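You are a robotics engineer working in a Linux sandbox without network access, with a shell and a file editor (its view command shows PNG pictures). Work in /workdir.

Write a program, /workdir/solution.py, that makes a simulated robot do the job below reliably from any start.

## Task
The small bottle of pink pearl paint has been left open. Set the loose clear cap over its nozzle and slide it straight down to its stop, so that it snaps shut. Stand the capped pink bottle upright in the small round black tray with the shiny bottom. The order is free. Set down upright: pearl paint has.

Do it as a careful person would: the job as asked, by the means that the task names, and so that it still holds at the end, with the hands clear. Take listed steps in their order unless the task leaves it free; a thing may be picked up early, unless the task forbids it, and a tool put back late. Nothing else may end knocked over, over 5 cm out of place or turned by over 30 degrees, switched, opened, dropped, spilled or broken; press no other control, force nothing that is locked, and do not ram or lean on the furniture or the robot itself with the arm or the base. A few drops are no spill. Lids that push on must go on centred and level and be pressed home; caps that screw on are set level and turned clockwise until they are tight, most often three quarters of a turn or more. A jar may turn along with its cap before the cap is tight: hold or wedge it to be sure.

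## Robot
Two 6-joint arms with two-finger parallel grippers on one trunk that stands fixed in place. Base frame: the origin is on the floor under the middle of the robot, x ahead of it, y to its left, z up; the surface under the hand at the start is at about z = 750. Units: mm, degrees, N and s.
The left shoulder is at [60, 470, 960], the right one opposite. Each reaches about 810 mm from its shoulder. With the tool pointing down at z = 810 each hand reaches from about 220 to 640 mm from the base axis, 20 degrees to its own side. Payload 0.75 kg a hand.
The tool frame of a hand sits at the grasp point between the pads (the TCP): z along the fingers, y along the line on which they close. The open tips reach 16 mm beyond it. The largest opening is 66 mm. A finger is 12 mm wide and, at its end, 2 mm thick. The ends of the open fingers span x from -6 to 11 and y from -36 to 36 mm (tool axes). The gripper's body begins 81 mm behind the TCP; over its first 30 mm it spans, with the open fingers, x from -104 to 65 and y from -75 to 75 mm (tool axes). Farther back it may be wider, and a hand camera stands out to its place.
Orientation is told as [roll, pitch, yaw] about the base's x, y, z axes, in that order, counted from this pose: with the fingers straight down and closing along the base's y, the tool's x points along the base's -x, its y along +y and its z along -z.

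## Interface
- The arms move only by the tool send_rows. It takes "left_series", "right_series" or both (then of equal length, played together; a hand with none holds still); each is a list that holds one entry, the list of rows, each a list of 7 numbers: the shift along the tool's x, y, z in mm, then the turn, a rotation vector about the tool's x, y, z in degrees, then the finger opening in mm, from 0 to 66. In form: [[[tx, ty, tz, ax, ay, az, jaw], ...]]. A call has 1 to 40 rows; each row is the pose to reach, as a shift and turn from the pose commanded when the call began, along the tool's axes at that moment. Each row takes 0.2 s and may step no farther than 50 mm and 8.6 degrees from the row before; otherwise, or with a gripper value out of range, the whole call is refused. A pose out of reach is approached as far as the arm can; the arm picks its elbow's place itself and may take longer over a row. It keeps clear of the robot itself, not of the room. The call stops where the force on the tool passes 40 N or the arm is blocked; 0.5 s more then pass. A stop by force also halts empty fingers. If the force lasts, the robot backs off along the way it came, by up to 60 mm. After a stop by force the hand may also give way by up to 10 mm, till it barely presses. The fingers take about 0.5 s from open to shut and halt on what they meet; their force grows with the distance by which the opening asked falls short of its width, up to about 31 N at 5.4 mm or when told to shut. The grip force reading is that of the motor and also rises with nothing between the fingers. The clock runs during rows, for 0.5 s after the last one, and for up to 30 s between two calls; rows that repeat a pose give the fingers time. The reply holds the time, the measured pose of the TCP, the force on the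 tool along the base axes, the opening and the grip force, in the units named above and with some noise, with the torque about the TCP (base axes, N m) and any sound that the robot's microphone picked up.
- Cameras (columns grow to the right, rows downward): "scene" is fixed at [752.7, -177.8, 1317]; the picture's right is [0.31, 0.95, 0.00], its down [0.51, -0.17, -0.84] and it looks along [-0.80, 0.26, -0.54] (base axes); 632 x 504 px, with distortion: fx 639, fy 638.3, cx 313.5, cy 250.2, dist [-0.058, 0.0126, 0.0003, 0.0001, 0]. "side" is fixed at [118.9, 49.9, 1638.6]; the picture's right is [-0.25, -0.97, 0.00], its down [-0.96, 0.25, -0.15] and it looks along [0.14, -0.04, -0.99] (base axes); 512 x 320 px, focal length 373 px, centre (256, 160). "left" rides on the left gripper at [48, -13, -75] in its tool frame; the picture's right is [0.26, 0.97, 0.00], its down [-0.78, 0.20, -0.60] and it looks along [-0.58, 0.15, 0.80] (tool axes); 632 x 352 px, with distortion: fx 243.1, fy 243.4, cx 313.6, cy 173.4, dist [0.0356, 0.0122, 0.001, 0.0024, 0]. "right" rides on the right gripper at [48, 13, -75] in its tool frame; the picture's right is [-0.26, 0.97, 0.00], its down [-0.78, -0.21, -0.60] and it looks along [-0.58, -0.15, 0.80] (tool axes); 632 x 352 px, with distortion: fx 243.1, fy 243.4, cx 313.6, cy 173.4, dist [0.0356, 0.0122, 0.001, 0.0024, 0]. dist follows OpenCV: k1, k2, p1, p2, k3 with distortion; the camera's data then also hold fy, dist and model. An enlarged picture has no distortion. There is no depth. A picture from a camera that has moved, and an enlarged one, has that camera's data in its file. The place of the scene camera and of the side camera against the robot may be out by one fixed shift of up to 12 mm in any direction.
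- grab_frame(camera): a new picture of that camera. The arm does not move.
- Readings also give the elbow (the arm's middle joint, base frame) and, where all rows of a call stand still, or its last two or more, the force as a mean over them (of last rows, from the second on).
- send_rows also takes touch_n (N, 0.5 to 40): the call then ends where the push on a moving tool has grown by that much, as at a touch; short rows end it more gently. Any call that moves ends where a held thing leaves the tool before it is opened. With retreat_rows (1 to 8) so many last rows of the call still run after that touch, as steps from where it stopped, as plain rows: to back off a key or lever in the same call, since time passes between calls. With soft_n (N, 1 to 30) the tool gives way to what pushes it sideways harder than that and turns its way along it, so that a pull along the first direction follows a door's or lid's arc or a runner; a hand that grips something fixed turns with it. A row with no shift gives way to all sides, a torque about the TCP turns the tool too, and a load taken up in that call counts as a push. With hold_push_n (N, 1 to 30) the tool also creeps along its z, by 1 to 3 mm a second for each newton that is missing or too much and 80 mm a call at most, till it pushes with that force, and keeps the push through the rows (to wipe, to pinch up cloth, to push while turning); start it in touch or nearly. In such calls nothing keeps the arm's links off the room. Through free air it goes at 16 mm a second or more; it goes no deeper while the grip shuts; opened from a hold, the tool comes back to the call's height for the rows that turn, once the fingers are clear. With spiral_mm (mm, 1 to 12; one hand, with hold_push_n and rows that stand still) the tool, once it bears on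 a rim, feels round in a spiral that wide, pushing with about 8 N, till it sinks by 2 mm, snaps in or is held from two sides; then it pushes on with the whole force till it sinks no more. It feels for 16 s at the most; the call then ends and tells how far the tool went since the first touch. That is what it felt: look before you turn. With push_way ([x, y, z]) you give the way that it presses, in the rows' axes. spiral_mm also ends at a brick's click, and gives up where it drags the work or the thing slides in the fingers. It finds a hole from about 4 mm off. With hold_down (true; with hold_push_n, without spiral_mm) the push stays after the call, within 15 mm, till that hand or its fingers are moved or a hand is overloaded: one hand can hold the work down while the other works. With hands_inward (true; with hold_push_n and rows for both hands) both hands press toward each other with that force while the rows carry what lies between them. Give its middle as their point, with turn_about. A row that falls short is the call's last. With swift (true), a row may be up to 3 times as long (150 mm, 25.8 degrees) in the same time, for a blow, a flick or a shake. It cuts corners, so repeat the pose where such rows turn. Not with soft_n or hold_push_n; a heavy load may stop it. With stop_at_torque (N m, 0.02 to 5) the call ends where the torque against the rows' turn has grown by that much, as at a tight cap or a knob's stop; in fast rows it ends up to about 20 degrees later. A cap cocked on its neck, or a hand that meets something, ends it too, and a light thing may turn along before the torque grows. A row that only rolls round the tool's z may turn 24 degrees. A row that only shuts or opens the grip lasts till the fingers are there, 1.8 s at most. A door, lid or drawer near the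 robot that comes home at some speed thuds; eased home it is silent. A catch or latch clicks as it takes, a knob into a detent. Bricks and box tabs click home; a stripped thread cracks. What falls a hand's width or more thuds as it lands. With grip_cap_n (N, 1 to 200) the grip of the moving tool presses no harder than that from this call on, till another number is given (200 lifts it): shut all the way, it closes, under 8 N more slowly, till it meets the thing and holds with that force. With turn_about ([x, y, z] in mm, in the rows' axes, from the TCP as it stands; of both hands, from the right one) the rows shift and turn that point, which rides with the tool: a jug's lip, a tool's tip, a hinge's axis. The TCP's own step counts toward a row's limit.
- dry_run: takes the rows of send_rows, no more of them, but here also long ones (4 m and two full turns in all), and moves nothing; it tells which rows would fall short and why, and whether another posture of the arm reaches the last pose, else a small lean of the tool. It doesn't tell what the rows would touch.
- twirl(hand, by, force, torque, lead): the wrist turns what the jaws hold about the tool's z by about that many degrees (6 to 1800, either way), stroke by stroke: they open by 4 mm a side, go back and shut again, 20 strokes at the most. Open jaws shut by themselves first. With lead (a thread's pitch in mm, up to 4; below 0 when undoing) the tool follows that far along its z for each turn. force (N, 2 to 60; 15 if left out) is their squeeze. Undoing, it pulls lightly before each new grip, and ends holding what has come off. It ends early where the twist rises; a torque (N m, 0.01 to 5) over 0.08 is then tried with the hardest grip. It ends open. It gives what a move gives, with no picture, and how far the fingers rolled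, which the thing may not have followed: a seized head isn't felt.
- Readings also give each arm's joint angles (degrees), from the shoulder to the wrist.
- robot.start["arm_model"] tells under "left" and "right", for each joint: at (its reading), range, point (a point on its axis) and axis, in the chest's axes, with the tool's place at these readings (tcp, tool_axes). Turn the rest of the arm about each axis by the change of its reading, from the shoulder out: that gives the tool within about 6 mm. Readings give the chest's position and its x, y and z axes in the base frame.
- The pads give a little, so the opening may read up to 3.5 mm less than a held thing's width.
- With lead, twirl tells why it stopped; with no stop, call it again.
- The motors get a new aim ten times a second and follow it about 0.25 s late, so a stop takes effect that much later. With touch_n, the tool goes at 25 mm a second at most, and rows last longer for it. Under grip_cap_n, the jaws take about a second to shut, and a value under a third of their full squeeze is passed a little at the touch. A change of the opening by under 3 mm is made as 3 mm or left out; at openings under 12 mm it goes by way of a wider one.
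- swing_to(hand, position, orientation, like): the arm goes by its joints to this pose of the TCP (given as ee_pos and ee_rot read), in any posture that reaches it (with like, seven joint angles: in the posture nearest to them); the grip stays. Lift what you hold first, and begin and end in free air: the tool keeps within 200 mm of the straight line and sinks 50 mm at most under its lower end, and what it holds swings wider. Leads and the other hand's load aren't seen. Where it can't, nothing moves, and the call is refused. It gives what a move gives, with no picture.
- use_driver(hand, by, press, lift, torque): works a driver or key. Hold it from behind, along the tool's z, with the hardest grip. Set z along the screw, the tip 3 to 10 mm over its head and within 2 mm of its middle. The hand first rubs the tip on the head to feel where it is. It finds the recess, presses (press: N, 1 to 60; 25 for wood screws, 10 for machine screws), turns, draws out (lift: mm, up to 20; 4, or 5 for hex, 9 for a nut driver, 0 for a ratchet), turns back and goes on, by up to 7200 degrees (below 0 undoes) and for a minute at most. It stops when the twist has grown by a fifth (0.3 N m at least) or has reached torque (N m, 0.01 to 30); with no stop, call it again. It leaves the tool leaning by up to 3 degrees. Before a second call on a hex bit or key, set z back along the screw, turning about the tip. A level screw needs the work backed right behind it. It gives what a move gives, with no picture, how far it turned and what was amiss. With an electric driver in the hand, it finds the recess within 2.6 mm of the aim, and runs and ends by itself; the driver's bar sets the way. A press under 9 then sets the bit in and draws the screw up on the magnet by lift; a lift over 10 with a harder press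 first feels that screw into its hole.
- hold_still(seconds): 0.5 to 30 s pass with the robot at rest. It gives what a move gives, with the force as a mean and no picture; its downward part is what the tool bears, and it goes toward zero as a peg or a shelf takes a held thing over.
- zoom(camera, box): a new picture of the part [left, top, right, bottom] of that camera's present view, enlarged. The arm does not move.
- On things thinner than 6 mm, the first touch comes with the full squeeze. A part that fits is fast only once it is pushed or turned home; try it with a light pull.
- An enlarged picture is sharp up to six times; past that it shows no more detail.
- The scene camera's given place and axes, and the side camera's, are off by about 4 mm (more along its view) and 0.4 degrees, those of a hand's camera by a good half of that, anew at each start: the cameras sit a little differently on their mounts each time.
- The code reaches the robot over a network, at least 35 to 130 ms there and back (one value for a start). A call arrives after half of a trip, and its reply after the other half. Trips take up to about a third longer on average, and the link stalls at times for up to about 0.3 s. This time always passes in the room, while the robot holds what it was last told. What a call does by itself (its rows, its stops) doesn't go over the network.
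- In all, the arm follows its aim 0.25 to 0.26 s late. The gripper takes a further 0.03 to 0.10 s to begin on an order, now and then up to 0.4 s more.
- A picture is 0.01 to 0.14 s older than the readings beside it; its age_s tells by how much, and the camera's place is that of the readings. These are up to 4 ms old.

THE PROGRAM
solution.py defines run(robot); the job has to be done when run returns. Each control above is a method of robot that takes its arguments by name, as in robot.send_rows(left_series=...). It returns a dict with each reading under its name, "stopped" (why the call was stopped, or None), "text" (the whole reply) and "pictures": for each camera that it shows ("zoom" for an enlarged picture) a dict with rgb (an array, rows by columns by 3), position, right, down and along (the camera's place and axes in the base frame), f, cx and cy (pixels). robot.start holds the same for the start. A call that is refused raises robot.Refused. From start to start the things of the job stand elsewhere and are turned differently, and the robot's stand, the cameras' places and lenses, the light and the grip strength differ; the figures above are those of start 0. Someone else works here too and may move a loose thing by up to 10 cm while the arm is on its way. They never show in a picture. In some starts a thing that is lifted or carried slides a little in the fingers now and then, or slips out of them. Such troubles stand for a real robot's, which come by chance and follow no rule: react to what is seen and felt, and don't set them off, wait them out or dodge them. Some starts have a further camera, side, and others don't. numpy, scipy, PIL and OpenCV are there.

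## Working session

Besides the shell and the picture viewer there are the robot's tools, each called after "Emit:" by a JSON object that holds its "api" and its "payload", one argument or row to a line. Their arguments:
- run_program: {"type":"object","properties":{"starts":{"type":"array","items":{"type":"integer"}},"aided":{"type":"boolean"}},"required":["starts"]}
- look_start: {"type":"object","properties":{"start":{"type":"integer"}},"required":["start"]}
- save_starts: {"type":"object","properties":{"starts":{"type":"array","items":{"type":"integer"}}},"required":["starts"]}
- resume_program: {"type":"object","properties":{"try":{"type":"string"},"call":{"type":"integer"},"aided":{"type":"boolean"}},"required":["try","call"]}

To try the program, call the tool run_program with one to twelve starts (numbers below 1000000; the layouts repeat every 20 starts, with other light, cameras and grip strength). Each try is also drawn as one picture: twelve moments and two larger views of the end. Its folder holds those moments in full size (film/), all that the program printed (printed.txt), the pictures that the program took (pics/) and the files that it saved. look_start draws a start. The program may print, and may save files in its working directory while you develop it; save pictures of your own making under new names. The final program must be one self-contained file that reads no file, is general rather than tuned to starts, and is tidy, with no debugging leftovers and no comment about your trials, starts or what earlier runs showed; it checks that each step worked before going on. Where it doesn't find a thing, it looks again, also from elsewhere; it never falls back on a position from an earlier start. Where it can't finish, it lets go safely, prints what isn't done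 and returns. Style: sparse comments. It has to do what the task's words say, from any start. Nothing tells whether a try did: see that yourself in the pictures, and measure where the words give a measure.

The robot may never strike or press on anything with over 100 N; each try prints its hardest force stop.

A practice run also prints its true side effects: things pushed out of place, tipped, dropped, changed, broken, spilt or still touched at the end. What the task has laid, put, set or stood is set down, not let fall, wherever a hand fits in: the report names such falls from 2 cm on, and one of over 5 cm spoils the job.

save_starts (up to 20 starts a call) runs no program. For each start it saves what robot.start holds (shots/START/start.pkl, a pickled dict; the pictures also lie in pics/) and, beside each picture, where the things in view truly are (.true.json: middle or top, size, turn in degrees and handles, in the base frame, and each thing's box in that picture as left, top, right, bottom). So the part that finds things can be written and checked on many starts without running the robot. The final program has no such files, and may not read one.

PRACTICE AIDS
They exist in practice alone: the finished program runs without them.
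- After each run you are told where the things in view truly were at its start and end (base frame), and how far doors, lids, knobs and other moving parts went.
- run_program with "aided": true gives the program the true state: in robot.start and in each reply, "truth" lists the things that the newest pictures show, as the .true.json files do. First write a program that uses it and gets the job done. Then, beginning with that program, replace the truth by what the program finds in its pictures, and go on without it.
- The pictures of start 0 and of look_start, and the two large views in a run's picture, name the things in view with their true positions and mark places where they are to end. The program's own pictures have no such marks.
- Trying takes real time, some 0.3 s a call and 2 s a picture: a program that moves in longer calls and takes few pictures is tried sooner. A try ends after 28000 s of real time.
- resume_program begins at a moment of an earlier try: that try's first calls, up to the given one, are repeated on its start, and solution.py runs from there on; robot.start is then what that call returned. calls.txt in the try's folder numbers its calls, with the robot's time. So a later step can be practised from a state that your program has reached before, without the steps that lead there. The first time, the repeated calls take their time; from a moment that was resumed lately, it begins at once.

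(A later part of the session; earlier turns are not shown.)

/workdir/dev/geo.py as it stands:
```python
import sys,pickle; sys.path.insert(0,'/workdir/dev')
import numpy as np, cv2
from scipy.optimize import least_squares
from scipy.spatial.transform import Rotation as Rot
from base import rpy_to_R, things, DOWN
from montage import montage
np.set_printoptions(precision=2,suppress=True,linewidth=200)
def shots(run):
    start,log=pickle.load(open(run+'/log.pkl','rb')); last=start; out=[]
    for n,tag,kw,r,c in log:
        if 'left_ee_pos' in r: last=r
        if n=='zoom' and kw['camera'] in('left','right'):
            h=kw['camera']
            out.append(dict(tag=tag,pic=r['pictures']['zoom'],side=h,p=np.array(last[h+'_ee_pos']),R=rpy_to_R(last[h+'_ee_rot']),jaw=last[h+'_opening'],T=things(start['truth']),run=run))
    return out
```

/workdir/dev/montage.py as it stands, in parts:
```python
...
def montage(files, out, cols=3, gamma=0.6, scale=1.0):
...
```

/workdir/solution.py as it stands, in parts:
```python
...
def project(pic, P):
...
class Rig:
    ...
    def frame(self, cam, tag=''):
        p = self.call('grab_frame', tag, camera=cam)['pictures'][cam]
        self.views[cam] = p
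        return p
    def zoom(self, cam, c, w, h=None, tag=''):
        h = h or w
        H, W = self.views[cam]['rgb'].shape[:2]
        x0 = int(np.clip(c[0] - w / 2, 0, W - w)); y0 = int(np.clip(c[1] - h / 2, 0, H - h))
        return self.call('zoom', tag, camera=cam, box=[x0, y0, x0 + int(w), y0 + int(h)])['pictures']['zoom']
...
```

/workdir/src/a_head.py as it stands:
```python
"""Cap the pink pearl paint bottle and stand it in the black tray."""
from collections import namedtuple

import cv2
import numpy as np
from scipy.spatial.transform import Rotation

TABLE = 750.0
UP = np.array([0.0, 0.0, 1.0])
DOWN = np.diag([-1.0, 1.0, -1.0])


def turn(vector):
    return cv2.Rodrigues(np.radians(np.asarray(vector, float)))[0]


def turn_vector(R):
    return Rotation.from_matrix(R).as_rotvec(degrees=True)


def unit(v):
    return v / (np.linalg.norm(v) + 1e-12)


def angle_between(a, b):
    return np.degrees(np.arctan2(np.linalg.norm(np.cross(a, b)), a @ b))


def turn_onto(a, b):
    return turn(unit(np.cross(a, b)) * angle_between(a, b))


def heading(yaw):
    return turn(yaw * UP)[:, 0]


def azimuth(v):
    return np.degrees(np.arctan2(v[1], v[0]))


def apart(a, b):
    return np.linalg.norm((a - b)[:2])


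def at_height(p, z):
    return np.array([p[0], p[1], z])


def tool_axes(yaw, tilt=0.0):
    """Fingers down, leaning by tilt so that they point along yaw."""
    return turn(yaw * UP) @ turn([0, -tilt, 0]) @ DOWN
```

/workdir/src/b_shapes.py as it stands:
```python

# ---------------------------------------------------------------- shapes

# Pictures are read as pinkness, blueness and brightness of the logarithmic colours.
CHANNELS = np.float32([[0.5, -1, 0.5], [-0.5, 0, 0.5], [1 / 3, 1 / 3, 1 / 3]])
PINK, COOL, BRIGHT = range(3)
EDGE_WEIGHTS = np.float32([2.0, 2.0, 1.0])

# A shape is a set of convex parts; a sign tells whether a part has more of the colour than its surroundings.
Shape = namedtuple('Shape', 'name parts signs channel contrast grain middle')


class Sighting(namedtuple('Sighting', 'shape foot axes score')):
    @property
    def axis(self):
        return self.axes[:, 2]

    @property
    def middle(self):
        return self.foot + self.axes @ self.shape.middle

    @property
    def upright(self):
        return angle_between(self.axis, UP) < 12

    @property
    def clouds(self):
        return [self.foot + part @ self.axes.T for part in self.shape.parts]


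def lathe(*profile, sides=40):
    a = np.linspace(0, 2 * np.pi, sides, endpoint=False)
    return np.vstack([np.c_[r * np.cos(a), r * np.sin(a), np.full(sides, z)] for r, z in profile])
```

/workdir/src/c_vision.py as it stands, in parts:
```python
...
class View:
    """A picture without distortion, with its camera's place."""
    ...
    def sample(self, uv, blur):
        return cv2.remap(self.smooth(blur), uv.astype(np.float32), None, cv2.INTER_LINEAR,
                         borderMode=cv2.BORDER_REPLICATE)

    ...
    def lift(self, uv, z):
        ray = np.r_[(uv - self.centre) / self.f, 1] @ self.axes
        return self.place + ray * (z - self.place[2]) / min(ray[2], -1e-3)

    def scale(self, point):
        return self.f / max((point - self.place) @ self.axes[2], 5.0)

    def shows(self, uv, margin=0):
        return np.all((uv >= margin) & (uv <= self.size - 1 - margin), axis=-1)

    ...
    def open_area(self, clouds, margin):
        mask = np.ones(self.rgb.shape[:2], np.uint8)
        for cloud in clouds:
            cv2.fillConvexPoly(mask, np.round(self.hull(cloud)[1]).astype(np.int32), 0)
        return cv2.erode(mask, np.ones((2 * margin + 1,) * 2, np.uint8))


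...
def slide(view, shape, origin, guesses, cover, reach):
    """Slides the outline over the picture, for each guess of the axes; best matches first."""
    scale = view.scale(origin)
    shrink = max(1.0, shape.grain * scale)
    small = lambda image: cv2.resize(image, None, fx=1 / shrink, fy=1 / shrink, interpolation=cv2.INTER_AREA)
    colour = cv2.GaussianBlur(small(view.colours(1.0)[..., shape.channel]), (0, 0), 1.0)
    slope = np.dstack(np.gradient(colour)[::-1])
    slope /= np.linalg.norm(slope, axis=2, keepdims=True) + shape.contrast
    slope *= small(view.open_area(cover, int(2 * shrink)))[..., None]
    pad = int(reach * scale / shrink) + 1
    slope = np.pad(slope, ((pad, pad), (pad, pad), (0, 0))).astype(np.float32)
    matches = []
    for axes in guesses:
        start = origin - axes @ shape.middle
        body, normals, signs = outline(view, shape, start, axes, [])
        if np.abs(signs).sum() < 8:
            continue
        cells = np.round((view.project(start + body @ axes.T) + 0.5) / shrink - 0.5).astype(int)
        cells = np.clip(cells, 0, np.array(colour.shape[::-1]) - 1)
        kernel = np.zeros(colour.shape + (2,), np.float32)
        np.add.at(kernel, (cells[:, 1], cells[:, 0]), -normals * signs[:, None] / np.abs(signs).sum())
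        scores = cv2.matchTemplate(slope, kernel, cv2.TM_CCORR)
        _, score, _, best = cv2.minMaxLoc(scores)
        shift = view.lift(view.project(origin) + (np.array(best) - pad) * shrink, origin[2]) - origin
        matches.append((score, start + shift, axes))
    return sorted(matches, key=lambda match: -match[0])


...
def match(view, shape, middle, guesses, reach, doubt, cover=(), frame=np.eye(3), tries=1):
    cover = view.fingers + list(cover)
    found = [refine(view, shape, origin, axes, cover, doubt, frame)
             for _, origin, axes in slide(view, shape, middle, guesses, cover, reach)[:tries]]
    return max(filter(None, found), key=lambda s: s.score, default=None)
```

```bash
cd /workdir; python3 - <<'E'
import numpy as np
BV=np.array([12.7,5.6,38.9,12.78,41.5,12.1,47.0,10.1,51.6,7.2,53.5,7.64,52.9,7.64,61.8,7.0,64.3,4.5,64.7,4.07,68.8,1.1,82.])
names='rl,z0,zl,rs,z1,r2,z2,r3,z3,r4,z4,rc,zc0,rc1,zc1,rc2,zc2,rn,zn0,rn1,zn1,rt,zt'.split(',')
print({n:round(v*1.006 if n[0]=='r' else 65.2+(v-64.5)*1.006,2) for n,v in zip(names,BV)})
E
cat >> src/b_shapes.py <<'E'
def fingers(opening):
    finger = np.array([[x, y + opening / 2, z] for xs, ys, z in (((-2, 8), (0, 1.85), 16), ((-24.3, 20.1), (6.4, 29.8), -45))
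                       for x in xs for y in ys])
    return Shape('fingers', [finger, finger * [1, -1, 1]], [1, 1], COOL, 0.01, 1.0, np.array([3.0, 0, 10]))


SEAT = 65.2
BOTTLE = Shape('pink bottle',
               [lathe((12.78, 6), (12.78, 39.45)),
                lathe((12.85, 39.45), (12.85, 42.1), (12.17, 47.6), (10.16, 52.2), (7.25, 54.1)),
                lathe((7.69, 53.5), (7.69, 62.5), (7.05, 65.0)),
                lathe((4.53, 65.4), (4.1, 69.5), (1.1, 82.8))],
               [-1, 1, 0, 1], PINK, 0.02, 1.0, 45 * UP)
OTHER_BOTTLE = BOTTLE._replace(name='blue bottle')
CAP = Shape('cap',
            [lathe((7.4, 0), (6.92, 7.6), (6.2, 11.3), (3.84, 15.3)), lathe((3.14, 15.3), (2.93, 18.9), (1.92, 20.6))],
            [1, 0], PINK, 0.004, 0.5, 9 * UP)
TRAY = Shape('tray', [lathe((40, 0), (45, 12), sides=8)], [1], COOL, 0.03, 2.0, 10 * UP)

E
cat > src/d_hand.py <<'E'

# ---------------------------------------------------------------- arms

class Setback(Exception):
    """A step did not work; the table has to be looked at afresh."""


class Arm:
    """Kinematics of one arm, in the frame of its readings."""
    JOINTS = [0, 1, 3, 4, 5, 6]

    def __init__(self, start, side):
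        model = start['arm_model'][side]
        chest, centre = np.array(start['chest axes']).T, np.array(start['chest position'])
        self.zero = np.array(model['at'])[self.JOINTS]
        self.limits = np.array(model['range'])[self.JOINTS]
        self.points = np.array(model['point'])[self.JOINTS] @ chest.T + centre
        self.axes = np.array([unit(chest @ model['axis'][k]) for k in self.JOINTS])
        self.tcp = chest @ model['tcp'] + centre
        self.tool = Rotation.from_matrix(chest @ np.array(model['tool_axes']).T).as_matrix()
        self.shoulder = self.points[1]
        self.wrist = self.tool.T @ (self.points[4] - self.tcp)
        self.length = np.linalg.norm(self.points[[2, 4]] - self.points[[1, 2]], axis=1).sum()

    def forward(self, q):
        """Position, axes and the Jacobian (mm and degrees per degree) of the tool."""
        R, shift, axes, points = np.eye(3), np.zeros(3), [], []
        for axis, point, angle in zip(self.axes, self.points, q - self.zero):
            axes.append(R @ axis)
            points.append(R @ point + shift)
            step = turn(axis * angle)
            shift = shift + R @ (point - step @ point)
            R = R @ step
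        p = R @ self.tcp + shift
        return p, R @ self.tool, np.hstack([np.radians(np.cross(axes, p - points)), axes]).T

    def inverse(self, p, R, q):
        q = np.array(q, float)
        for _ in range(50):
            at, axes, jacobian = self.forward(q)
            error = np.r_[p - at, turn_vector(R @ axes.T)]
            if np.abs(error).max() < 1e-3:
                return q
            step = np.linalg.solve(jacobian.T @ jacobian + 1e-6 * np.eye(6), jacobian.T @ error)
            q += step / max(1, np.abs(step).max() / 15)
        return None

    def slack(self, p, R):
        return self.length - np.linalg.norm(p + R @ self.wrist - self.shoulder)

    def posture(self, p, R):
        """Joint angles for that pose with the elbow up, or None."""
        if self.slack(p, R) < 6:
            return None
        seed = self.zero.copy()
        seed[0] += self.axes[0, 2] * (azimuth(p + R @ self.wrist - self.shoulder) - azimuth(self.tcp - self.shoulder))
        twist = self.forward(seed)[1].T @ R
        seed[5] += np.sign(self.axes[5] @ self.tool[:, 2]) * azimuth([twist[0, 0] + twist[1, 1], twist[1, 0] - twist[0, 1]])
        q = self.inverse(p, R, seed)
        if q is None:
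            return None
        q[5] = (q[5] + 180) % 360 - 180
        return q if np.all((q > self.limits[:, 0] + 6) & (q < self.limits[:, 1] - 6)) else None


class Hand:
    """One arm with its gripper and camera. Poses are corrected by what the camera has shown of the table."""
    # Degrees that each joint gives under one newton metre.
    GIVE = np.array([0.2, 0.2, 0.2, 0.3, 0.3, 0.3])

    def __init__(self, robot, side):
        self.robot, self.side = robot, side
        self.sign = 1 if side == 'left' else -1
        self.arm = Arm(robot.start, side)
        self.reading = robot.start
        self.lean, self.rise = np.eye(3), 0.0
        self.mount = np.zeros(3), np.eye(3)
        self.aim, self.aim_known = self.read_pose(), False
        self.jaw = 66.0
        self.camera = View(robot.start['pictures'][side])
        p, R = self.read_pose()
        self.camera.place, self.camera.axes = R.T @ (self.camera.place - p), self.camera.axes @ R
        # How far each joint stays off its command while its angle falls and while it grows.
        self.lag = np.array([[0.12, 2.6, 0.6, 0.1, 0.1, 0.2], [-0.12, 0.35, -0.1, -0.1, -0.1, -0.2]])

    def read(self, name):
        return np.array(self.reading[f'{self.side}_{name}'], float)

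    @property
    def opening(self):
        return float(self.read('opening'))

    def read_pose(self):
        return self.read('ee_pos'), Rotation.from_euler('xyz', self.read('ee_rot'), degrees=True).as_matrix() @ DOWN

    def pose(self):
        p, R = self.read_pose()
        return p + self.rise * UP, self.lean @ R

    def raw(self, p, R):
        return p - self.rise * UP, self.lean.T @ R

    def joints(self):
        read = self.read('joint angles')[Arm.JOINTS]
        q = self.arm.inverse(*self.read_pose(), read)
        return read if q is None else q

    def posture(self, p, R):
        q = self.arm.posture(*self.raw(p, R))
        if q is None:
            raise Setback(f'a place is beyond the reach of the {self.side} arm')
        return q

    def swing(self, p, R):
        like = np.insert(self.posture(p, R), 2, 0.0)
        p, R = self.raw(p, R)
        rpy = Rotation.from_matrix(R @ DOWN).as_euler('xyz', degrees=True)
        self.reading = self.robot.swing_to(hand=self.side, position=p.tolist(), orientation=rpy.tolist(), like=like.tolist())
        self.aim, self.aim_known = (p, R), True
        self.check_stop()

    def check_stop(self):
        if self.reading['stopped']:
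            self.aim, self.aim_known = self.read_pose(), False
            raise Setback(f'the {self.side} arm was stopped: {self.reading["stopped"]}')

    def send(self, poses, **options):
        """Commands a run of poses, cut into rows and calls that the robot accepts."""
        path = [self.aim]
        for p, R in poses:
            p0, R0 = path[-1]
            spin = turn_vector(R @ R0.T)
            parts = int(max(np.linalg.norm(p - p0) / 35, np.linalg.norm(spin) / 8)) + 1
            path += [(p0 + (p - p0) * k / parts, turn(spin * k / parts) @ R0) for k in range(1, parts + 1)]
        for first in range(1, len(path), 40):
            (p0, R0), chunk = self.aim, path[first:first + 40]
            rows = [np.r_[R0.T @ (p - p0), turn_vector(R0.T @ R), self.jaw].tolist() for p, R in chunk]
            self.reading = self.robot.send_rows(**{self.side + '_series': [rows]}, **options)
            self.aim = chunk[-1]
            self.check_stop()

    def trail(self, change):
        return self.lag.mean(0) + np.clip(change / 0.06, -1, 1) * (self.lag[1] - self.lag[0]) / 2

    def go(self, p=None, R=None, step=14.0):
        """Moves in a straight line, commanding each joint ahead by what its friction and weight take."""
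        here, axes = self.pose()
        p, R = here if p is None else p, axes if R is None else R
        start, goal = self.joints(), self.posture(p, R)
        count = int(max(3, np.linalg.norm(p - here) / step + 1, np.abs(goal - start).max() / 5 + 1))
        path = [start]
        for share in np.arange(1, count + 1) / count:
            blend = start + (goal - start) * share
            q = self.arm.inverse(here + (p - here) * share - self.rise * UP, self.arm.forward(blend)[1], blend)
            path.append(blend if q is None else q)
        changes = np.diff(path, axis=0) * count
        commands = path[1:] - self.trail(changes)
        before = self.arm.inverse(*self.aim, start)
        if before is not None:
            commands[0] += 0.25 * (before - start + self.trail(changes[0]))
        self.send([self.arm.forward(q)[:2] for q in [*commands, commands[-1]]])
        reached = self.joints()
        for j in np.flatnonzero((np.abs(changes[-1]) > 0.06) & ((reached - start) * np.sign(changes[-1]) > 0.05)):
            way = int(changes[-1, j] > 0)
            self.lag[way, j] += 0.3 * np.clip(reached[j] - commands[-1, j] - self.lag[way, j], -0.4, 0.4)

    def settle(self, p, R, tolerance=0.7, step=14.0):
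        for _ in range(5):
            self.go(p, R, step)
            if np.linalg.norm(self.pose()[0] - p) < tolerance:
                break

    def grip(self, opening):
        self.jaw = float(opening)
        self.send([self.aim] * 4)

    def corrected(self, view):
        """Turns a view given in the tool's axes into one in the base frame."""
        (p, R), (offset, twist) = self.pose(), self.mount
        view.place = p + R @ twist.T @ (view.place - offset)
        view.axes = view.axes @ twist @ R.T
        view.fingers = [p + part @ R.T for part in fingers(self.opening).parts]
        return view

    def snap(self, box):
        view = View(self.robot.zoom(camera=self.side, box=[int(round(v)) for v in box])['pictures']['zoom'])
        p, R = self.read_pose()
        view.place, view.axes = R.T @ (view.place - p), view.axes @ R
        return view

    def look(self, points=None, margin=0.0):
        """A picture enlarged on the points, or the whole view; None if they are outside it."""
        size = self.camera.size
        if points is None:
            return self.corrected(self.snap([0, 0, *size]))
        lens = self.corrected(copy.copy(self.camera))
        uv = lens.project(points)
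        if lens.shows(uv).mean() < 0.5:
            return None
        spare = margin * lens.scale(points.mean(0))
        low, high = np.maximum(uv.min(0) - spare, 0), np.minimum(uv.max(0) + spare, size)
        half = size * np.clip(((high - low) / size).max(), 1 / 6, 1) / 2
        centre = np.clip((low + high) / 2, half, size - half)
        return self.corrected(self.snap([*(centre - half), *(centre + half)]))

    def calibrate(self):
        """Finds how the camera sits on the gripper from the outline of the fingers."""
        self.grip(50)
        shape = fingers(self.opening)
        centre, half = self.camera.project(shape.middle), self.camera.size / 6
        view = self.snap([*(centre - half), *(centre + half)])
        seen = match(view, shape, shape.middle, [np.eye(3)], 5, [2, 2, 3, 0.2, 0.2, 0.2])
        if seen and seen.score > 0.3:
            self.mount = seen.foot, seen.axes
        self.grip(66)
        return seen

    def level(self, seen, floor=TABLE):
        """Takes a thing that stands on the floor as the measure of vertical and of height; gives it corrected."""
        p = self.pose()[0]
        fix = turn_onto(seen.axis, UP)
        foot = p + fix @ (seen.foot - p)
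        self.lean = fix @ self.lean
        self.rise += floor - foot[2]
        return seen._replace(foot=at_height(foot, floor), axes=fix @ seen.axes)

E
sed -i 's/^from collections import namedtuple/import copy\nfrom collections import namedtuple/' src/a_head.py
cat > dev/rec.py <<'E'

import pickle
class Recorder:
    def __init__(self, robot):
        self._r = robot; self.start = robot.start; self.Refused = robot.Refused; self.log = []; self.truth = robot.start.get('truth'); self.t = 0
    def __getattr__(self, name):
        def f(**kw):
            r = getattr(self._r, name)(**kw)
            self.log.append((name, kw, r))
            if r.get('truth'): self.truth = r['truth']
            self.t = r.get('t', self.t)
            return r
        return f
def things(truth):
    out = {}
    ts = truth['things'] if isinstance(truth, dict) else truth
    bs = sorted([t for t in ts if t['name'] == 'pearl paint bottle'], key=lambda t: t['centre'][1])
    cs = sorted([t for t in ts if t['name'] == 'pearl paint cap'], key=lambda t: t['centre'][1])
    if bs: out['bottle'] = np.array(bs[0]['centre'])
    if cs: out['cap'] = np.array(cs[0]['centre'])
    if len(bs) > 1: out['blue'] = np.array(bs[-1]['centre'])
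    for t in ts:
        if t['name'] == 'paint tray' and 'centre' in t: out['tray'] = np.array(t['centre']); out['yaw'] = t['yaw']
    return out
E
cat > dev/ex10.py <<'E'
def run(robot):
    np.set_printoptions(suppress=True, precision=1, linewidth=200)
    robot = Recorder(robot)
    T = things(robot.start['truth'])
    H = [Hand(robot, s) for s in ('right', 'left')]
    out = []
    for h in H:
        h.swing(np.array([300, h.sign * 380, 1000.]), tool_axes(-15 * h.sign))
    for h in H:
        for k, x in enumerate((255, 345, 435)):
            h.go(np.array([x, h.sign * 140, 1000.]), tool_axes(-15 * h.sign))
            if k == 0:
                s = h.calibrate(); print(h.side, s.foot, round(s.score, 2))
            v = h.look(); v.cache = {}
            out.append(('wide', h.side, vars(v)))
        if h.sign > 0:
            t = T['tray']
            for z, back, tilt in ((940, 20, 0), (885, 20, 0), (870, 70, 20)):
                h.go(np.array([t[0], t[1] + back, z]), tool_axes(-90, tilt))
                v = h.look(t + TRAY.parts[0] - 6 * UP, 12); v.cache = {}
                out.append(('tray', h.side, vars(v)))
        h.go(np.array([300, h.sign * 380, 1000.]), tool_axes(-15 * h.sign))
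    pickle.dump((T, out), open('views.pkl', 'wb'))
E
cat src/[a-d]_*.py dev/rec.py dev/ex10.py > solution.py; python3 -c "import ast;ast.parse(open('solution.py').read())"
```

```text
{'rl': np.float64(12.78), 'z0': np.float64(5.95), 'zl': np.float64(39.45), 'rs': np.float64(12.86), 'z1': np.float64(42.06), 'r2': np.float64(12.17), 'z2': np.float64(47.6), 'r3': np.float64(10.16), 'z3': np.float64(52.22), 'r4': np.float64(7.24), 'z4': np.float64(54.13), 'rc': np.float64(7.69), 'zc0': np.float64(53.53), 'rc1': np.float64(7.69), 'zc1': np.float64(62.48), 'rc2': np.float64(7.04), 'zc2': np.float64(65.0), 'rn': np.float64(4.53), 'zn0': np.float64(65.4), 'rn1': np.float64(4.09), 'zn1': np.float64(69.53), 'rt': np.float64(1.11), 'zt': np.float64(82.8)}
```

Emit:
{"api": "run_program", "payload": {
  "starts": [41],
  "aided": true
}}

```text
start 41: the program crashed; ended at 11 s after 6 calls; force stops 0; side effects: none; picture: runs/014_start41/film.png
truly, at the start (base frame, mm): pearl paint bottle middle [315.0, 58.0, 791.0], turned -3.0 degrees; paint tray top [411.0, 186.0, 752.0], turned -91.0 degrees; pearl paint cap middle [420.0, -70.0, 760.0], turned -90.0 degrees; pearl paint cap middle [460.0, 300.0, 826.0], turned -90.0 degrees; paint tray middle [411.0, 186.0, 756.0], turned -91.0 degrees; pearl paint bottle middle [460.0, 300.0, 791.0], turned -90.0 degrees; chiffon rosette middle [516.0, -170.0, 755.0]; chiffon rosette middle [508.0, -231.0, 755.0]; paper pad middle [564.0, 346.0, 752.0], turned -110.0 degrees; sealed kraft envelope middle [659.0, -11.0, 750.0], turned -92.0 degrees; sunflower card middle [658.0, 1.0, 751.0], turned -92.0 degrees; left trim rosette middle [661.0, 149.0, 760.0]; card kit pack middle [612.0, 371.0, 756.0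], turned -110.0 degrees; middle trim rosette middle [671.0, 113.0, 761.0]; right trim rosette middle [683.0, 75.0, 762.0]; old card front middle [605.0, -315.0, 750.0], turned -94.0 degrees
truly, at the end (base frame, mm): pearl paint bottle middle [315.0, 58.0, 791.0], turned -3.0 degrees; paint tray top [411.0, 186.0, 752.0], turned -91.0 degrees; pearl paint cap middle [460.0, 300.0, 826.0], turned -90.0 degrees; pearl paint bottle middle [460.0, 300.0, 791.0], turned -90.0 degrees; pearl paint cap middle [420.0, -70.0, 760.0], turned -90.0 degrees; paint tray middle [411.0, 186.0, 756.0], turned -91.0 degrees; chiffon rosette middle [516.0, -170.0, 755.0]; paper pad middle [564.0, 346.0, 752.0], turned -110.0 degrees; chiffon rosette middle [508.0, -231.0, 755.0]; card kit pack middle [612.0, 371.0, 756.0], turned -110.0 degrees; punch lever middle [618.0, 525.0, 806.0], turned to -0.0 degrees (shut 0.0, open 20.0); circle punch middle [585.0, 505.0, 775.0], turned -90.0 degrees; card strip middle [555.0, 615.0, 750.0], turned -86.0 degrees; cream rosette middle [686.0, 373.0, 767.0]
truly, parts that move: punch lever turns from 0 (shut) to 20 (open) degrees: -0 at the start, -0 to -0 on the way, -0 at the end
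Traceback (most recent call last):
  File "solution.py", line 550, in run
    s = h.calibrate(); print(h.side, s.foot, round(s.score, 2))
                                     ^^^^^^
AttributeError: 'NoneType' object has no attribute 'foot'
```

```bash
cd /workdir; python3 - <<'E'
s=open('src/c_vision.py').read()
s=s.replace("""        shift = view.lift(view.project(origin) + (np.array(best) - pad) * shrink, origin[2]) - origin
""","""        shift = (np.array(best) - pad) * shrink / scale @ view.axes[:2]
""")
open('src/c_vision.py','w').write(s)
E
cat src/[a-d]_*.py dev/rec.py dev/ex10.py > solution.py
```

```text
(no output)
```

Emit:
{"api": "run_program", "payload": {
  "starts": [41],
  "aided": true
}}

```text
start 41: the program ran to its end; ended at 46 s after 28 calls; force stops 0; side effects: none; picture: runs/015_start41/film.png
truly, at the start (base frame, mm): pearl paint bottle middle [315.0, 58.0, 791.0], turned -3.0 degrees; paint tray top [411.0, 186.0, 752.0], turned -91.0 degrees; pearl paint cap middle [420.0, -70.0, 760.0], turned -90.0 degrees; pearl paint cap middle [460.0, 300.0, 826.0], turned -90.0 degrees; paint tray middle [411.0, 186.0, 756.0], turned -91.0 degrees; pearl paint bottle middle [460.0, 300.0, 791.0], turned -90.0 degrees; chiffon rosette middle [516.0, -170.0, 755.0]; chiffon rosette middle [508.0, -231.0, 755.0]; paper pad middle [564.0, 346.0, 752.0], turned -110.0 degrees; sealed kraft envelope middle [659.0, -11.0, 750.0], turned -92.0 degrees; sunflower card middle [658.0, 1.0, 751.0], turned -92.0 degrees; left trim rosette middle [661.0, 149.0, 760.0]; card kit pack middle [612.0, 371.0, 756.0], turned -110.0 degrees; middle trim rosette middle [671.0, 113.0, 761.0]; right trim rosette middle [683.0, 75.0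, 762.0]; old card front middle [605.0, -315.0, 750.0], turned -94.0 degrees
truly, at the end (base frame, mm): pearl paint bottle middle [315.0, 58.0, 791.0], turned -3.0 degrees; paint tray top [411.0, 186.0, 752.0], turned -91.0 degrees; pearl paint cap middle [460.0, 300.0, 826.0], turned -90.0 degrees; pearl paint bottle middle [460.0, 300.0, 791.0], turned -90.0 degrees; paint tray middle [411.0, 186.0, 756.0], turned -91.0 degrees; chiffon ribbon middle [512.0, -498.0, 750.0], its own corners [[484.0, -386.0, 750.0], [484.0, -608.0, 751.0], [534.0, -611.0, 750.0], [534.0, -388.0, 750.0]], 100% lying open; chiffon rosette middle [508.0, -231.0, 755.0]; paper pad middle [564.0, 346.0, 752.0], turned -110.0 degrees; chiffon rosette middle [516.0, -170.0, 755.0]; card kit pack middle [612.0, 371.0, 756.0], turned -110.0 degrees; punch lever middle [618.0, 525.0, 806.0], turned to -0.0 degrees (shut 0.0, open 20.0); old card front middle [605.0, -315.0, 750.0], turned -94.0 degrees; pearl paint cap middle [420.0, -70.0, 760.0], turned -90.0 degrees; circle punch middle [585.0, 505.0, 775.0], turned -90.0 degrees; crumpled paper scrap middle [569.0, -600.0, 761.0]; card strip middle [555.0, 615.0, 750.0], turned -86.0 degrees
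truly, parts that move: punch lever turns from 0 (shut) to 20 (open) degrees: -0 at the start, -0 to -0 on the way, -0 at the end; front flap turns from 0 (shut) to 175 (open) degrees: -0 at the start, -0 to -0 on the way, -0 at the end
right [-0.  -0.8 -0.4] 0.87
left [-1.5 -2.  -0.1] 0.68
```

Emit:
{"api": "run_program", "payload": {
  "starts": [40,43,44,46,49,52],
  "aided": true
}}

```text
start 40: the program ran to its end; ended at 46 s after 28 calls; force stops 0; side effects: none; picture: runs/016_start40/film.png
truly, at the start (base frame, mm): pearl paint bottle middle [239.0, -11.0, 791.0], turned -10.0 degrees; paint tray top [258.0, 97.0, 752.0], turned -97.0 degrees; chiffon rosette middle [416.0, -170.0, 755.0]; chiffon rosette middle [408.0, -231.0, 755.0]; pearl paint cap middle [360.0, 300.0, 826.0], turned -90.0 degrees; pearl paint cap middle [320.0, -70.0, 760.0], turned -90.0 degrees; paint tray middle [258.0, 97.0, 756.0], turned -97.0 degrees; pearl paint bottle middle [360.0, 300.0, 791.0], turned -90.0 degrees; glitter glue cap middle [625.0, -205.0, 826.0], turned -102.0 degrees; old card front middle [505.0, -315.0, 750.0], turned -94.0 degrees; coloured pencil middle [578.0, -221.0, 753.0], turned -168.0 degrees; glitter glue bottle middle [625.0, -205.0, 791.0], turned -102.0 degrees; left trim rosette middle [561.0, 149.0, 760.0]; glitter glue cap middle [688.0, -225.0, 826.0], turned -102.0 degrees; middle trim rosette middle [571.0, 113.0, 761.0]; sealed kraft envelope middle [559.0, -11.0, 750.0], turned -92.0 degrees
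truly, at the end (base frame, mm): pearl paint bottle middle [239.0, -11.0, 791.0], turned -10.0 degrees; paint tray top [258.0, 97.0, 752.0], turned -97.0 degrees; pearl paint cap middle [360.0, 300.0, 826.0], turned -90.0 degrees; pearl paint bottle middle [360.0, 300.0, 791.0], turned -90.0 degrees; paper pad middle [464.0, 346.0, 752.0], turned -110.0 degrees; chiffon ribbon middle [412.0, -498.0, 750.0], its own corners [[384.0, -386.0, 750.0], [384.0, -608.0, 751.0], [434.0, -611.0, 750.0], [434.0, -388.0, 750.0]], 100% lying open; chiffon rosette middle [408.0, -231.0, 755.0]; card kit pack middle [512.0, 371.0, 756.0], turned -110.0 degrees; punch lever middle [518.0, 525.0, 806.0], turned to -0.0 degrees (shut 0.0, open 20.0); old card front middle [505.0, -315.0, 750.0], turned -94.0 degrees; chiffon rosette middle [416.0, -170.0, 755.0]; circle punch middle [485.0, 505.0, 775.0], turned -90.0 degrees; crumpled paper scrap middle [469.0, -600.0, 761.0]; cream rosette middle [586.0, 373.0, 767.0]; card blank middle [570.0, -435.0, 750.0], turned -87.0 degrees; card strip middle [455.0, 615.0, 750.0], turned -86.0 degrees
truly, parts that move: punch lever turns from 0 (shut) to 20 (open) degrees: -0 at the start, -0 to -0 on the way, -0 at the end; front flap turns from 0 (shut) to 175 (open) degrees: -0 at the start, -0 to -0 on the way, -0 at the end
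right [ 4.1 -1.6 -0. ] 0.82
left [-0.2 -0.8 -0.1] 0.87

start 43: the program crashed; ended at 33 s after 21 calls; force stops 0; side effects: none; picture: runs/016_start43/film.png
truly, at the start (base frame, mm): pearl paint bottle middle [385.0, -145.0, 791.0], turned -87.0 degrees; paint tray top [415.0, -29.0, 752.0], turned 179.0 degrees; pearl paint cap middle [420.0, -120.0, 760.0], turned -90.0 degrees; paint tray middle [415.0, -29.0, 756.0], turned 179.0 degrees; chiffon rosette middle [508.0, -281.0, 755.0]; chiffon rosette middle [516.0, -220.0, 755.0]; pearl paint cap middle [460.0, 250.0, 826.0], turned -90.0 degrees; pearl paint bottle middle [460.0, 250.0, 791.0], turned -90.0 degrees; old card front middle [605.0, -365.0, 750.0], turned -94.0 degrees; glitter glue cap middle [725.0, -255.0, 826.0], turned -102.0 degrees; coloured pencil middle [678.0, -271.0, 753.0], turned -168.0 degrees
truly, at the end (base frame, mm): pearl paint bottle middle [385.0, -145.0, 791.0], turned -87.0 degrees; paint tray top [415.0, -29.0, 752.0], turned 179.0 degrees; pearl paint cap middle [460.0, 250.0, 826.0], turned -90.0 degrees; pearl paint bottle middle [460.0, 250.0, 791.0], turned -90.0 degrees; paint tray middle [415.0, -29.0, 756.0], turned 179.0 degrees; paper pad middle [564.0, 296.0, 752.0], turned -110.0 degrees; left trim rosette middle [661.0, 99.0, 760.0]; chiffon rosette middle [508.0, -281.0, 755.0]; middle trim rosette middle [671.0, 63.0, 761.0]; card kit pack middle [612.0, 321.0, 756.0], turned -110.0 degrees; pearl paint cap middle [420.0, -120.0, 760.0], turned -90.0 degrees; right trim rosette middle [683.0, 25.0, 762.0]; chiffon rosette middle [516.0, -220.0, 755.0]; chiffon ribbon middle [512.0, -548.0, 750.0], its own corners [[484.0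, -436.0, 750.0], [484.0, -658.0, 751.0], [534.0, -661.0, 750.0], [534.0, -438.0, 750.0]], 100% lying open; chipboard tag middle [710.0, 226.0, 756.0], turned -90.0 degrees; front flap middle [722.0, 84.0, 760.0], turned to -0.0 degrees (shut 0.0, open 175.0)
truly, parts that move: punch lever turns from 0 (shut) to 20 (open) degrees: -0 at the start, -0 to -0 on the way, -0 at the end; punch ram slides from 0 (shut) to 16 (open) mm: -0 at the start, -0 to -0 on the way, -0 at the end; front flap turns from 0 (shut) to 175 (open) degrees: -0 at the start, -0 to -0 on the way, -0 at the end
right [-1.6 -1.1  3.4] 0.58
left [-3.5 -0.3  5.9] 0.87
Traceback (most recent call last):
  File "solution.py", line 556, in run
    h.go(np.array([t[0], t[1] + back, z]), tool_axes(-90, tilt))
    ~~~~^^^^^^^^^^^^^^^^^^^^^^^^^^^^^^^^^^^^^^^^^^^^^^^^^^^^^^^^
  File "solution.py", line 436, in go
    start, goal = self.joints(), self.posture(p, R)
                                 ~~~~~~~~~~~~^^^^^^
  File "solution.py", line 398, in posture
    raise Setback(f'a place is beyond the reach of the {self.side} arm')
<run_path>.Setback: a place is beyond the reach of the left arm

start 44: the program ran to its end; ended at 47 s after 28 calls; force stops 0; side effects: none; picture: runs/016_start44/film.png
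truly, at the start (base frame, mm): pearl paint bottle middle [237.0, 45.0, 791.0], turned 125.0 degrees; paint tray top [263.0, 162.0, 752.0], turned 19.0 degrees; pearl paint cap middle [360.0, 250.0, 826.0], turned -90.0 degrees; pearl paint cap middle [320.0, -120.0, 760.0], turned -90.0 degrees; pearl paint bottle middle [360.0, 250.0, 791.0], turned -90.0 degrees; paint tray middle [263.0, 162.0, 756.0], turned 19.0 degrees; chiffon rosette middle [417.0, -220.0, 755.0]; paper pad middle [464.0, 296.0, 752.0], turned -109.0 degrees; chiffon rosette middle [408.0, -281.0, 755.0]; card kit pack middle [512.0, 321.0, 756.0], turned -109.0 degrees; left trim rosette middle [561.0, 99.0, 760.0]; sunflower card middle [558.0, -49.0, 751.0], turned -92.0 degrees; middle trim rosette middle [571.0, 63.0, 761.0]; sealed kraft envelope middle [559.0, -61.0, 750.0], turned -92.0 degrees; cream rosette middle [586.0, 323.0, 767.0]; blush rosette middle [622.0, 290.0, 786.0]
truly, at the end (base frame, mm): pearl paint bottle middle [237.0, 45.0, 791.0], turned 125.0 degrees; paint tray top [263.0, 162.0, 752.0], turned 19.0 degrees; pearl paint cap middle [360.0, 250.0, 826.0], turned -90.0 degrees; pearl paint bottle middle [360.0, 250.0, 791.0], turned -90.0 degrees; chiffon rosette middle [408.0, -281.0, 755.0]; paper pad middle [464.0, 296.0, 752.0], turned -109.0 degrees; chiffon rosette middle [417.0, -220.0, 755.0]; chiffon ribbon middle [412.0, -548.0, 750.0], its own corners [[384.0, -436.0, 750.0], [384.0, -658.0, 751.0], [434.0, -660.0, 750.0], [434.0, -438.0, 750.0]], 100% lying open; old card front middle [505.0, -365.0, 750.0], turned -94.0 degrees; card kit pack middle [512.0, 321.0, 756.0], turned -109.0 degrees; circle punch middle [485.0, 455.0, 775.0],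 turned -90.0 degrees; paint tray middle [263.0, 162.0, 756.0], turned 19.0 degrees; card strip middle [455.0, 565.0, 750.0], turned -86.0 degrees; pearl paint cap middle [320.0, -120.0, 760.0], turned -90.0 degrees; cream rosette middle [586.0, 323.0, 767.0]; card blank middle [570.0, -485.0, 750.0], turned -87.0 degrees
truly, parts that move: front flap turns from 0 (shut) to 175 (open) degrees: -0 at the start, -0 to -0 on the way, -0 at the end
right [-0.7 -0.5  1.8] 0.6
left [ 0.2  0.9 -0.4] 0.5

start 46: the program ran to its end; ended at 47 s after 28 calls; force stops 0; side effects: none; picture: runs/016_start46/film.png
truly, at the start (base frame, mm): pearl paint bottle middle [379.0, -130.0, 791.0], turned 170.0 degrees; paint tray top [385.0, 12.0, 752.0], turned -94.0 degrees; pearl paint cap middle [410.0, 200.0, 826.0], turned -90.0 degrees; paint tray middle [385.0, 12.0, 756.0], turned -94.0 degrees; pearl paint bottle middle [410.0, 200.0, 791.0], turned -90.0 degrees; chiffon rosette middle [458.0, -331.0, 755.0]; chiffon rosette middle [466.0, -270.0, 755.0]; pearl paint cap middle [370.0, -170.0, 760.0], turned -90.0 degrees; paper pad middle [514.0, 246.0, 752.0], turned -110.0 degrees; old card front middle [555.0, -415.0, 750.0], turned -94.0 degrees; left trim rosette middle [611.0, 49.0, 760.0]
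truly, at the end (base frame, mm): pearl paint bottle middle [379.0, -130.0, 791.0], turned 170.0 degrees; paint tray top [385.0, 12.0, 752.0], turned -94.0 degrees; pearl paint cap middle [410.0, 200.0, 826.0], turned -90.0 degrees; chiffon rosette middle [458.0, -331.0, 755.0]; pearl paint bottle middle [410.0, 200.0, 791.0], turned -90.0 degrees; chiffon rosette middle [466.0, -270.0, 755.0]; pearl paint cap middle [370.0, -170.0, 760.0], turned -90.0 degrees; punch lever middle [568.0, 425.0, 806.0], turned to -0.0 degrees (shut 0.0, open 20.0); card strip middle [505.0, 515.0, 750.0], turned -86.0 degrees; paper pad middle [514.0, 246.0, 752.0], turned -110.0 degrees; circle punch middle [535.0, 405.0, 775.0], turned -90.0 degrees; old card front middle [555.0, -415.0, 750.0], turned -94.0 degrees; chiffon ribbon middle [462.0, -598.0, 750.0], its own corners [[434.0, -486.0, 750.0], [434.0, -708.0, 751.0], [484.0, -711.0, 750.0], [484.0, -488.0, 750.0]], 100% lying open; card kit pack middle [562.0, 271.0, 756.0], turned -110.0 degrees; coloured pencil middle [628.0, -321.0, 753.0], turned -168.0 degrees; glitter glue cap middle [675.0, -305.0, 826.0], turned -102.0 degrees
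truly, parts that move: punch lever turns from 0 (shut) to 20 (open) degrees: -0 at the start, -0 to -0 on the way, -0 at the end; punch ram slides from 0 (shut) to 16 (open) mm: -0 at the start, -0 to -0 on the way, -0 at the end; front flap turns from 0 (shut) to 175 (open) degrees: -0 at the start, -0 to -0 on the way, -0 at the end
right [3.4 1.1 1.1] 0.56
left [-3.7  0.8  5. ] 0.66

start 49: the program ran to its end; ended at 46 s after 28 calls; force stops 0; side effects: none; picture: runs/016_start49/film.png
truly, at the start (base frame, mm): pearl paint bottle middle [360.0, -37.0, 791.0], turned -49.0 degrees; paint tray top [389.0, 102.0, 752.0], turned -54.0 degrees; pearl paint cap middle [410.0, 200.0, 826.0], turned -90.0 degrees; pearl paint bottle middle [410.0, 200.0, 791.0], turned -90.0 degrees; paint tray middle [389.0, 102.0, 756.0], turned -54.0 degrees; pearl paint cap middle [370.0, -170.0, 760.0], turned -90.0 degrees; paper pad middle [514.0, 246.0, 752.0], turned -110.0 degrees; chiffon rosette middle [466.0, -270.0, 755.0]; card kit pack middle [562.0, 271.0, 756.0], turned -110.0 degrees; chiffon rosette middle [458.0, -331.0, 755.0]; left trim rosette middle [611.0, 49.0, 760.0]; middle trim rosette middle [621.0, 13.0, 761.0]; cream rosette middle [636.0, 273.0, 767.0]; blush rosette middle [672.0, 240.0, 786.0]; chipboard tag middle [660.0, 176.0, 756.0], turned -90.0 degrees
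truly, at the end (base frame, mm): pearl paint bottle middle [360.0, -37.0, 791.0], turned -49.0 degrees; paint tray top [389.0, 102.0, 752.0], turned -54.0 degrees; pearl paint cap middle [410.0, 200.0, 826.0], turned -90.0 degrees; chiffon rosette middle [458.0, -331.0, 755.0]; pearl paint bottle middle [410.0, 200.0, 791.0], turned -90.0 degrees; chiffon rosette middle [466.0, -270.0, 755.0]; pearl paint cap middle [370.0, -170.0, 760.0], turned -90.0 degrees; punch lever middle [568.0, 425.0, 806.0], turned to -0.0 degrees (shut 0.0, open 20.0); card strip middle [505.0, 515.0, 750.0], turned -86.0 degrees; circle punch middle [535.0, 405.0, 775.0], turned -90.0 degrees; paper pad middle [514.0, 246.0, 752.0], turned -110.0 degrees; old card front middle [555.0, -415.0, 750.0], turned -94.0 degrees; chiffon ribbon middle [462.0, -598.0, 750.0], its own corners [[434.0, -486.0, 750.0], [434.0, -708.0, 751.0], [484.0, -711.0, 750.0], [484.0, -488.0, 750.0]], 100% lying open; card kit pack middle [562.0, 271.0, 756.0], turned -110.0 degrees; paint tray middle [389.0, 102.0, 756.0], turned -54.0 degrees; coloured pencil middle [628.0, -321.0, 753.0], turned -168.0 degrees
truly, parts that move: punch lever turns from 0 (shut) to 20 (open) degrees: -0 at the start, -0 to -0 on the way, -0 at the end; front flap turns from 0 (shut) to 175 (open) degrees: -0 at the start, -0 to -0 on the way, -0 at the end
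right [-0.4  1.1  3.8] 0.71
left [ 0.1  0.9 -2.4] 0.64

start 52: the program ran to its end; ended at 46 s after 28 calls; force stops 0; side effects: none; picture: runs/016_start52/film.png
truly, at the start (base frame, mm): pearl paint bottle middle [372.0, 33.0, 791.0], turned -158.0 degrees; paint tray top [328.0, 129.0, 752.0], turned -179.0 degrees; pearl paint cap middle [510.0, 250.0, 826.0], turned -90.0 degrees; paint tray middle [328.0, 129.0, 756.0], turned -179.0 degrees; pearl paint bottle middle [510.0, 250.0, 791.0], turned -90.0 degrees; pearl paint cap middle [470.0, -120.0, 760.0], turned -90.0 degrees; paper pad middle [614.0, 296.0, 752.0], turned -110.0 degrees; chiffon rosette middle [566.0, -220.0, 755.0]; chiffon rosette middle [558.0, -281.0, 755.0]; card kit pack middle [662.0, 321.0, 756.0], turned -110.0 degrees; left trim rosette middle [711.0, 99.0, 760.0]
truly, at the end (base frame, mm): pearl paint bottle middle [372.0, 33.0, 791.0], turned -158.0 degrees; paint tray top [328.0, 129.0, 752.0], turned -179.0 degrees; pearl paint cap middle [510.0, 250.0, 826.0], turned -90.0 degrees; pearl paint bottle middle [510.0, 250.0, 791.0], turned -90.0 degrees; paint tray middle [328.0, 129.0, 756.0], turned -179.0 degrees; chiffon rosette middle [558.0, -281.0, 755.0]; pearl paint cap middle [470.0, -120.0, 760.0], turned -90.0 degrees; chiffon rosette middle [566.0, -220.0, 755.0]; chiffon ribbon middle [562.0, -548.0, 750.0], its own corners [[534.0, -436.0, 750.0], [534.0, -658.0, 751.0], [584.0, -661.0, 750.0], [584.0, -438.0, 750.0]], 100% lying open; paper pad middle [614.0, 296.0, 752.0], turned -110.0 degrees; punch lever middle [668.0, 475.0, 806.0], turned to -0.0 degrees (shut 0.0, open 20.0); card strip middle [605.0, 565.0,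 750.0], turned -86.0 degrees; old card front middle [655.0, -365.0, 750.0], turned -94.0 degrees; card kit pack middle [662.0, 321.0, 756.0], turned -110.0 degrees; circle punch middle [635.0, 455.0, 775.0], turned -90.0 degrees
truly, parts that move: punch lever turns from 0 (shut) to 20 (open) degrees: -0 at the start, -0 to -0 on the way, -0 at the end
right [-1.7 -1.6  5.9] 0.88
left [-0.1  0.4  1.3] 0.89
```

```bash
cd /workdir; cat >> dev/learn.py <<'E'
def views(run):
    T,out=pickle.load(open(run+'/views.pkl','rb')); L=[]
    for tag,side,d in out:
        v=View.__new__(View); v.__dict__.update(d); L.append((tag,side,v))
    return T,L
VR=['runs/015_start41']+['runs/016_start%d'%k for k in(40,44,46,49,52)]
E
cat > dev/l4.py <<'E'
from learn import *
X,Y=np.meshgrid(np.arange(190,620,2.),np.arange(-340,400,2.),indexing='ij')
ims=[]
for run,k in((VR[1],0),(VR[3],1),(VR[5],1),(VR[0],4),(VR[4],4)):
    T,L=views(run); v=L[k][2]
    P=np.dstack([X,Y,0*X+760]); uv=v.project(P).astype(np.float32)
    ok=cv2.remap(v.open_area(v.fingers,4),uv,None,cv2.INTER_NEAREST)>0
    rgb=v.sample(uv,0.7); c=np.log(rgb)@CHANNELS.T; c-=np.median(c[ok],0)
    ims.append((255*((rgb-8).clip(0)/255)**.7*(.4+.6*ok[...,None])).astype('uint8'))
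    for ch,g in((0,800),(1,400),(2,100)): ims.append(np.dstack([(np.clip(128+g*c[...,ch],0,255)*ok).astype('uint8')]*3))
montage(ims,'pics/m.png',4,1,1.2)
E
python3 dev/l4.py && echo ok
```

```text
ok
```

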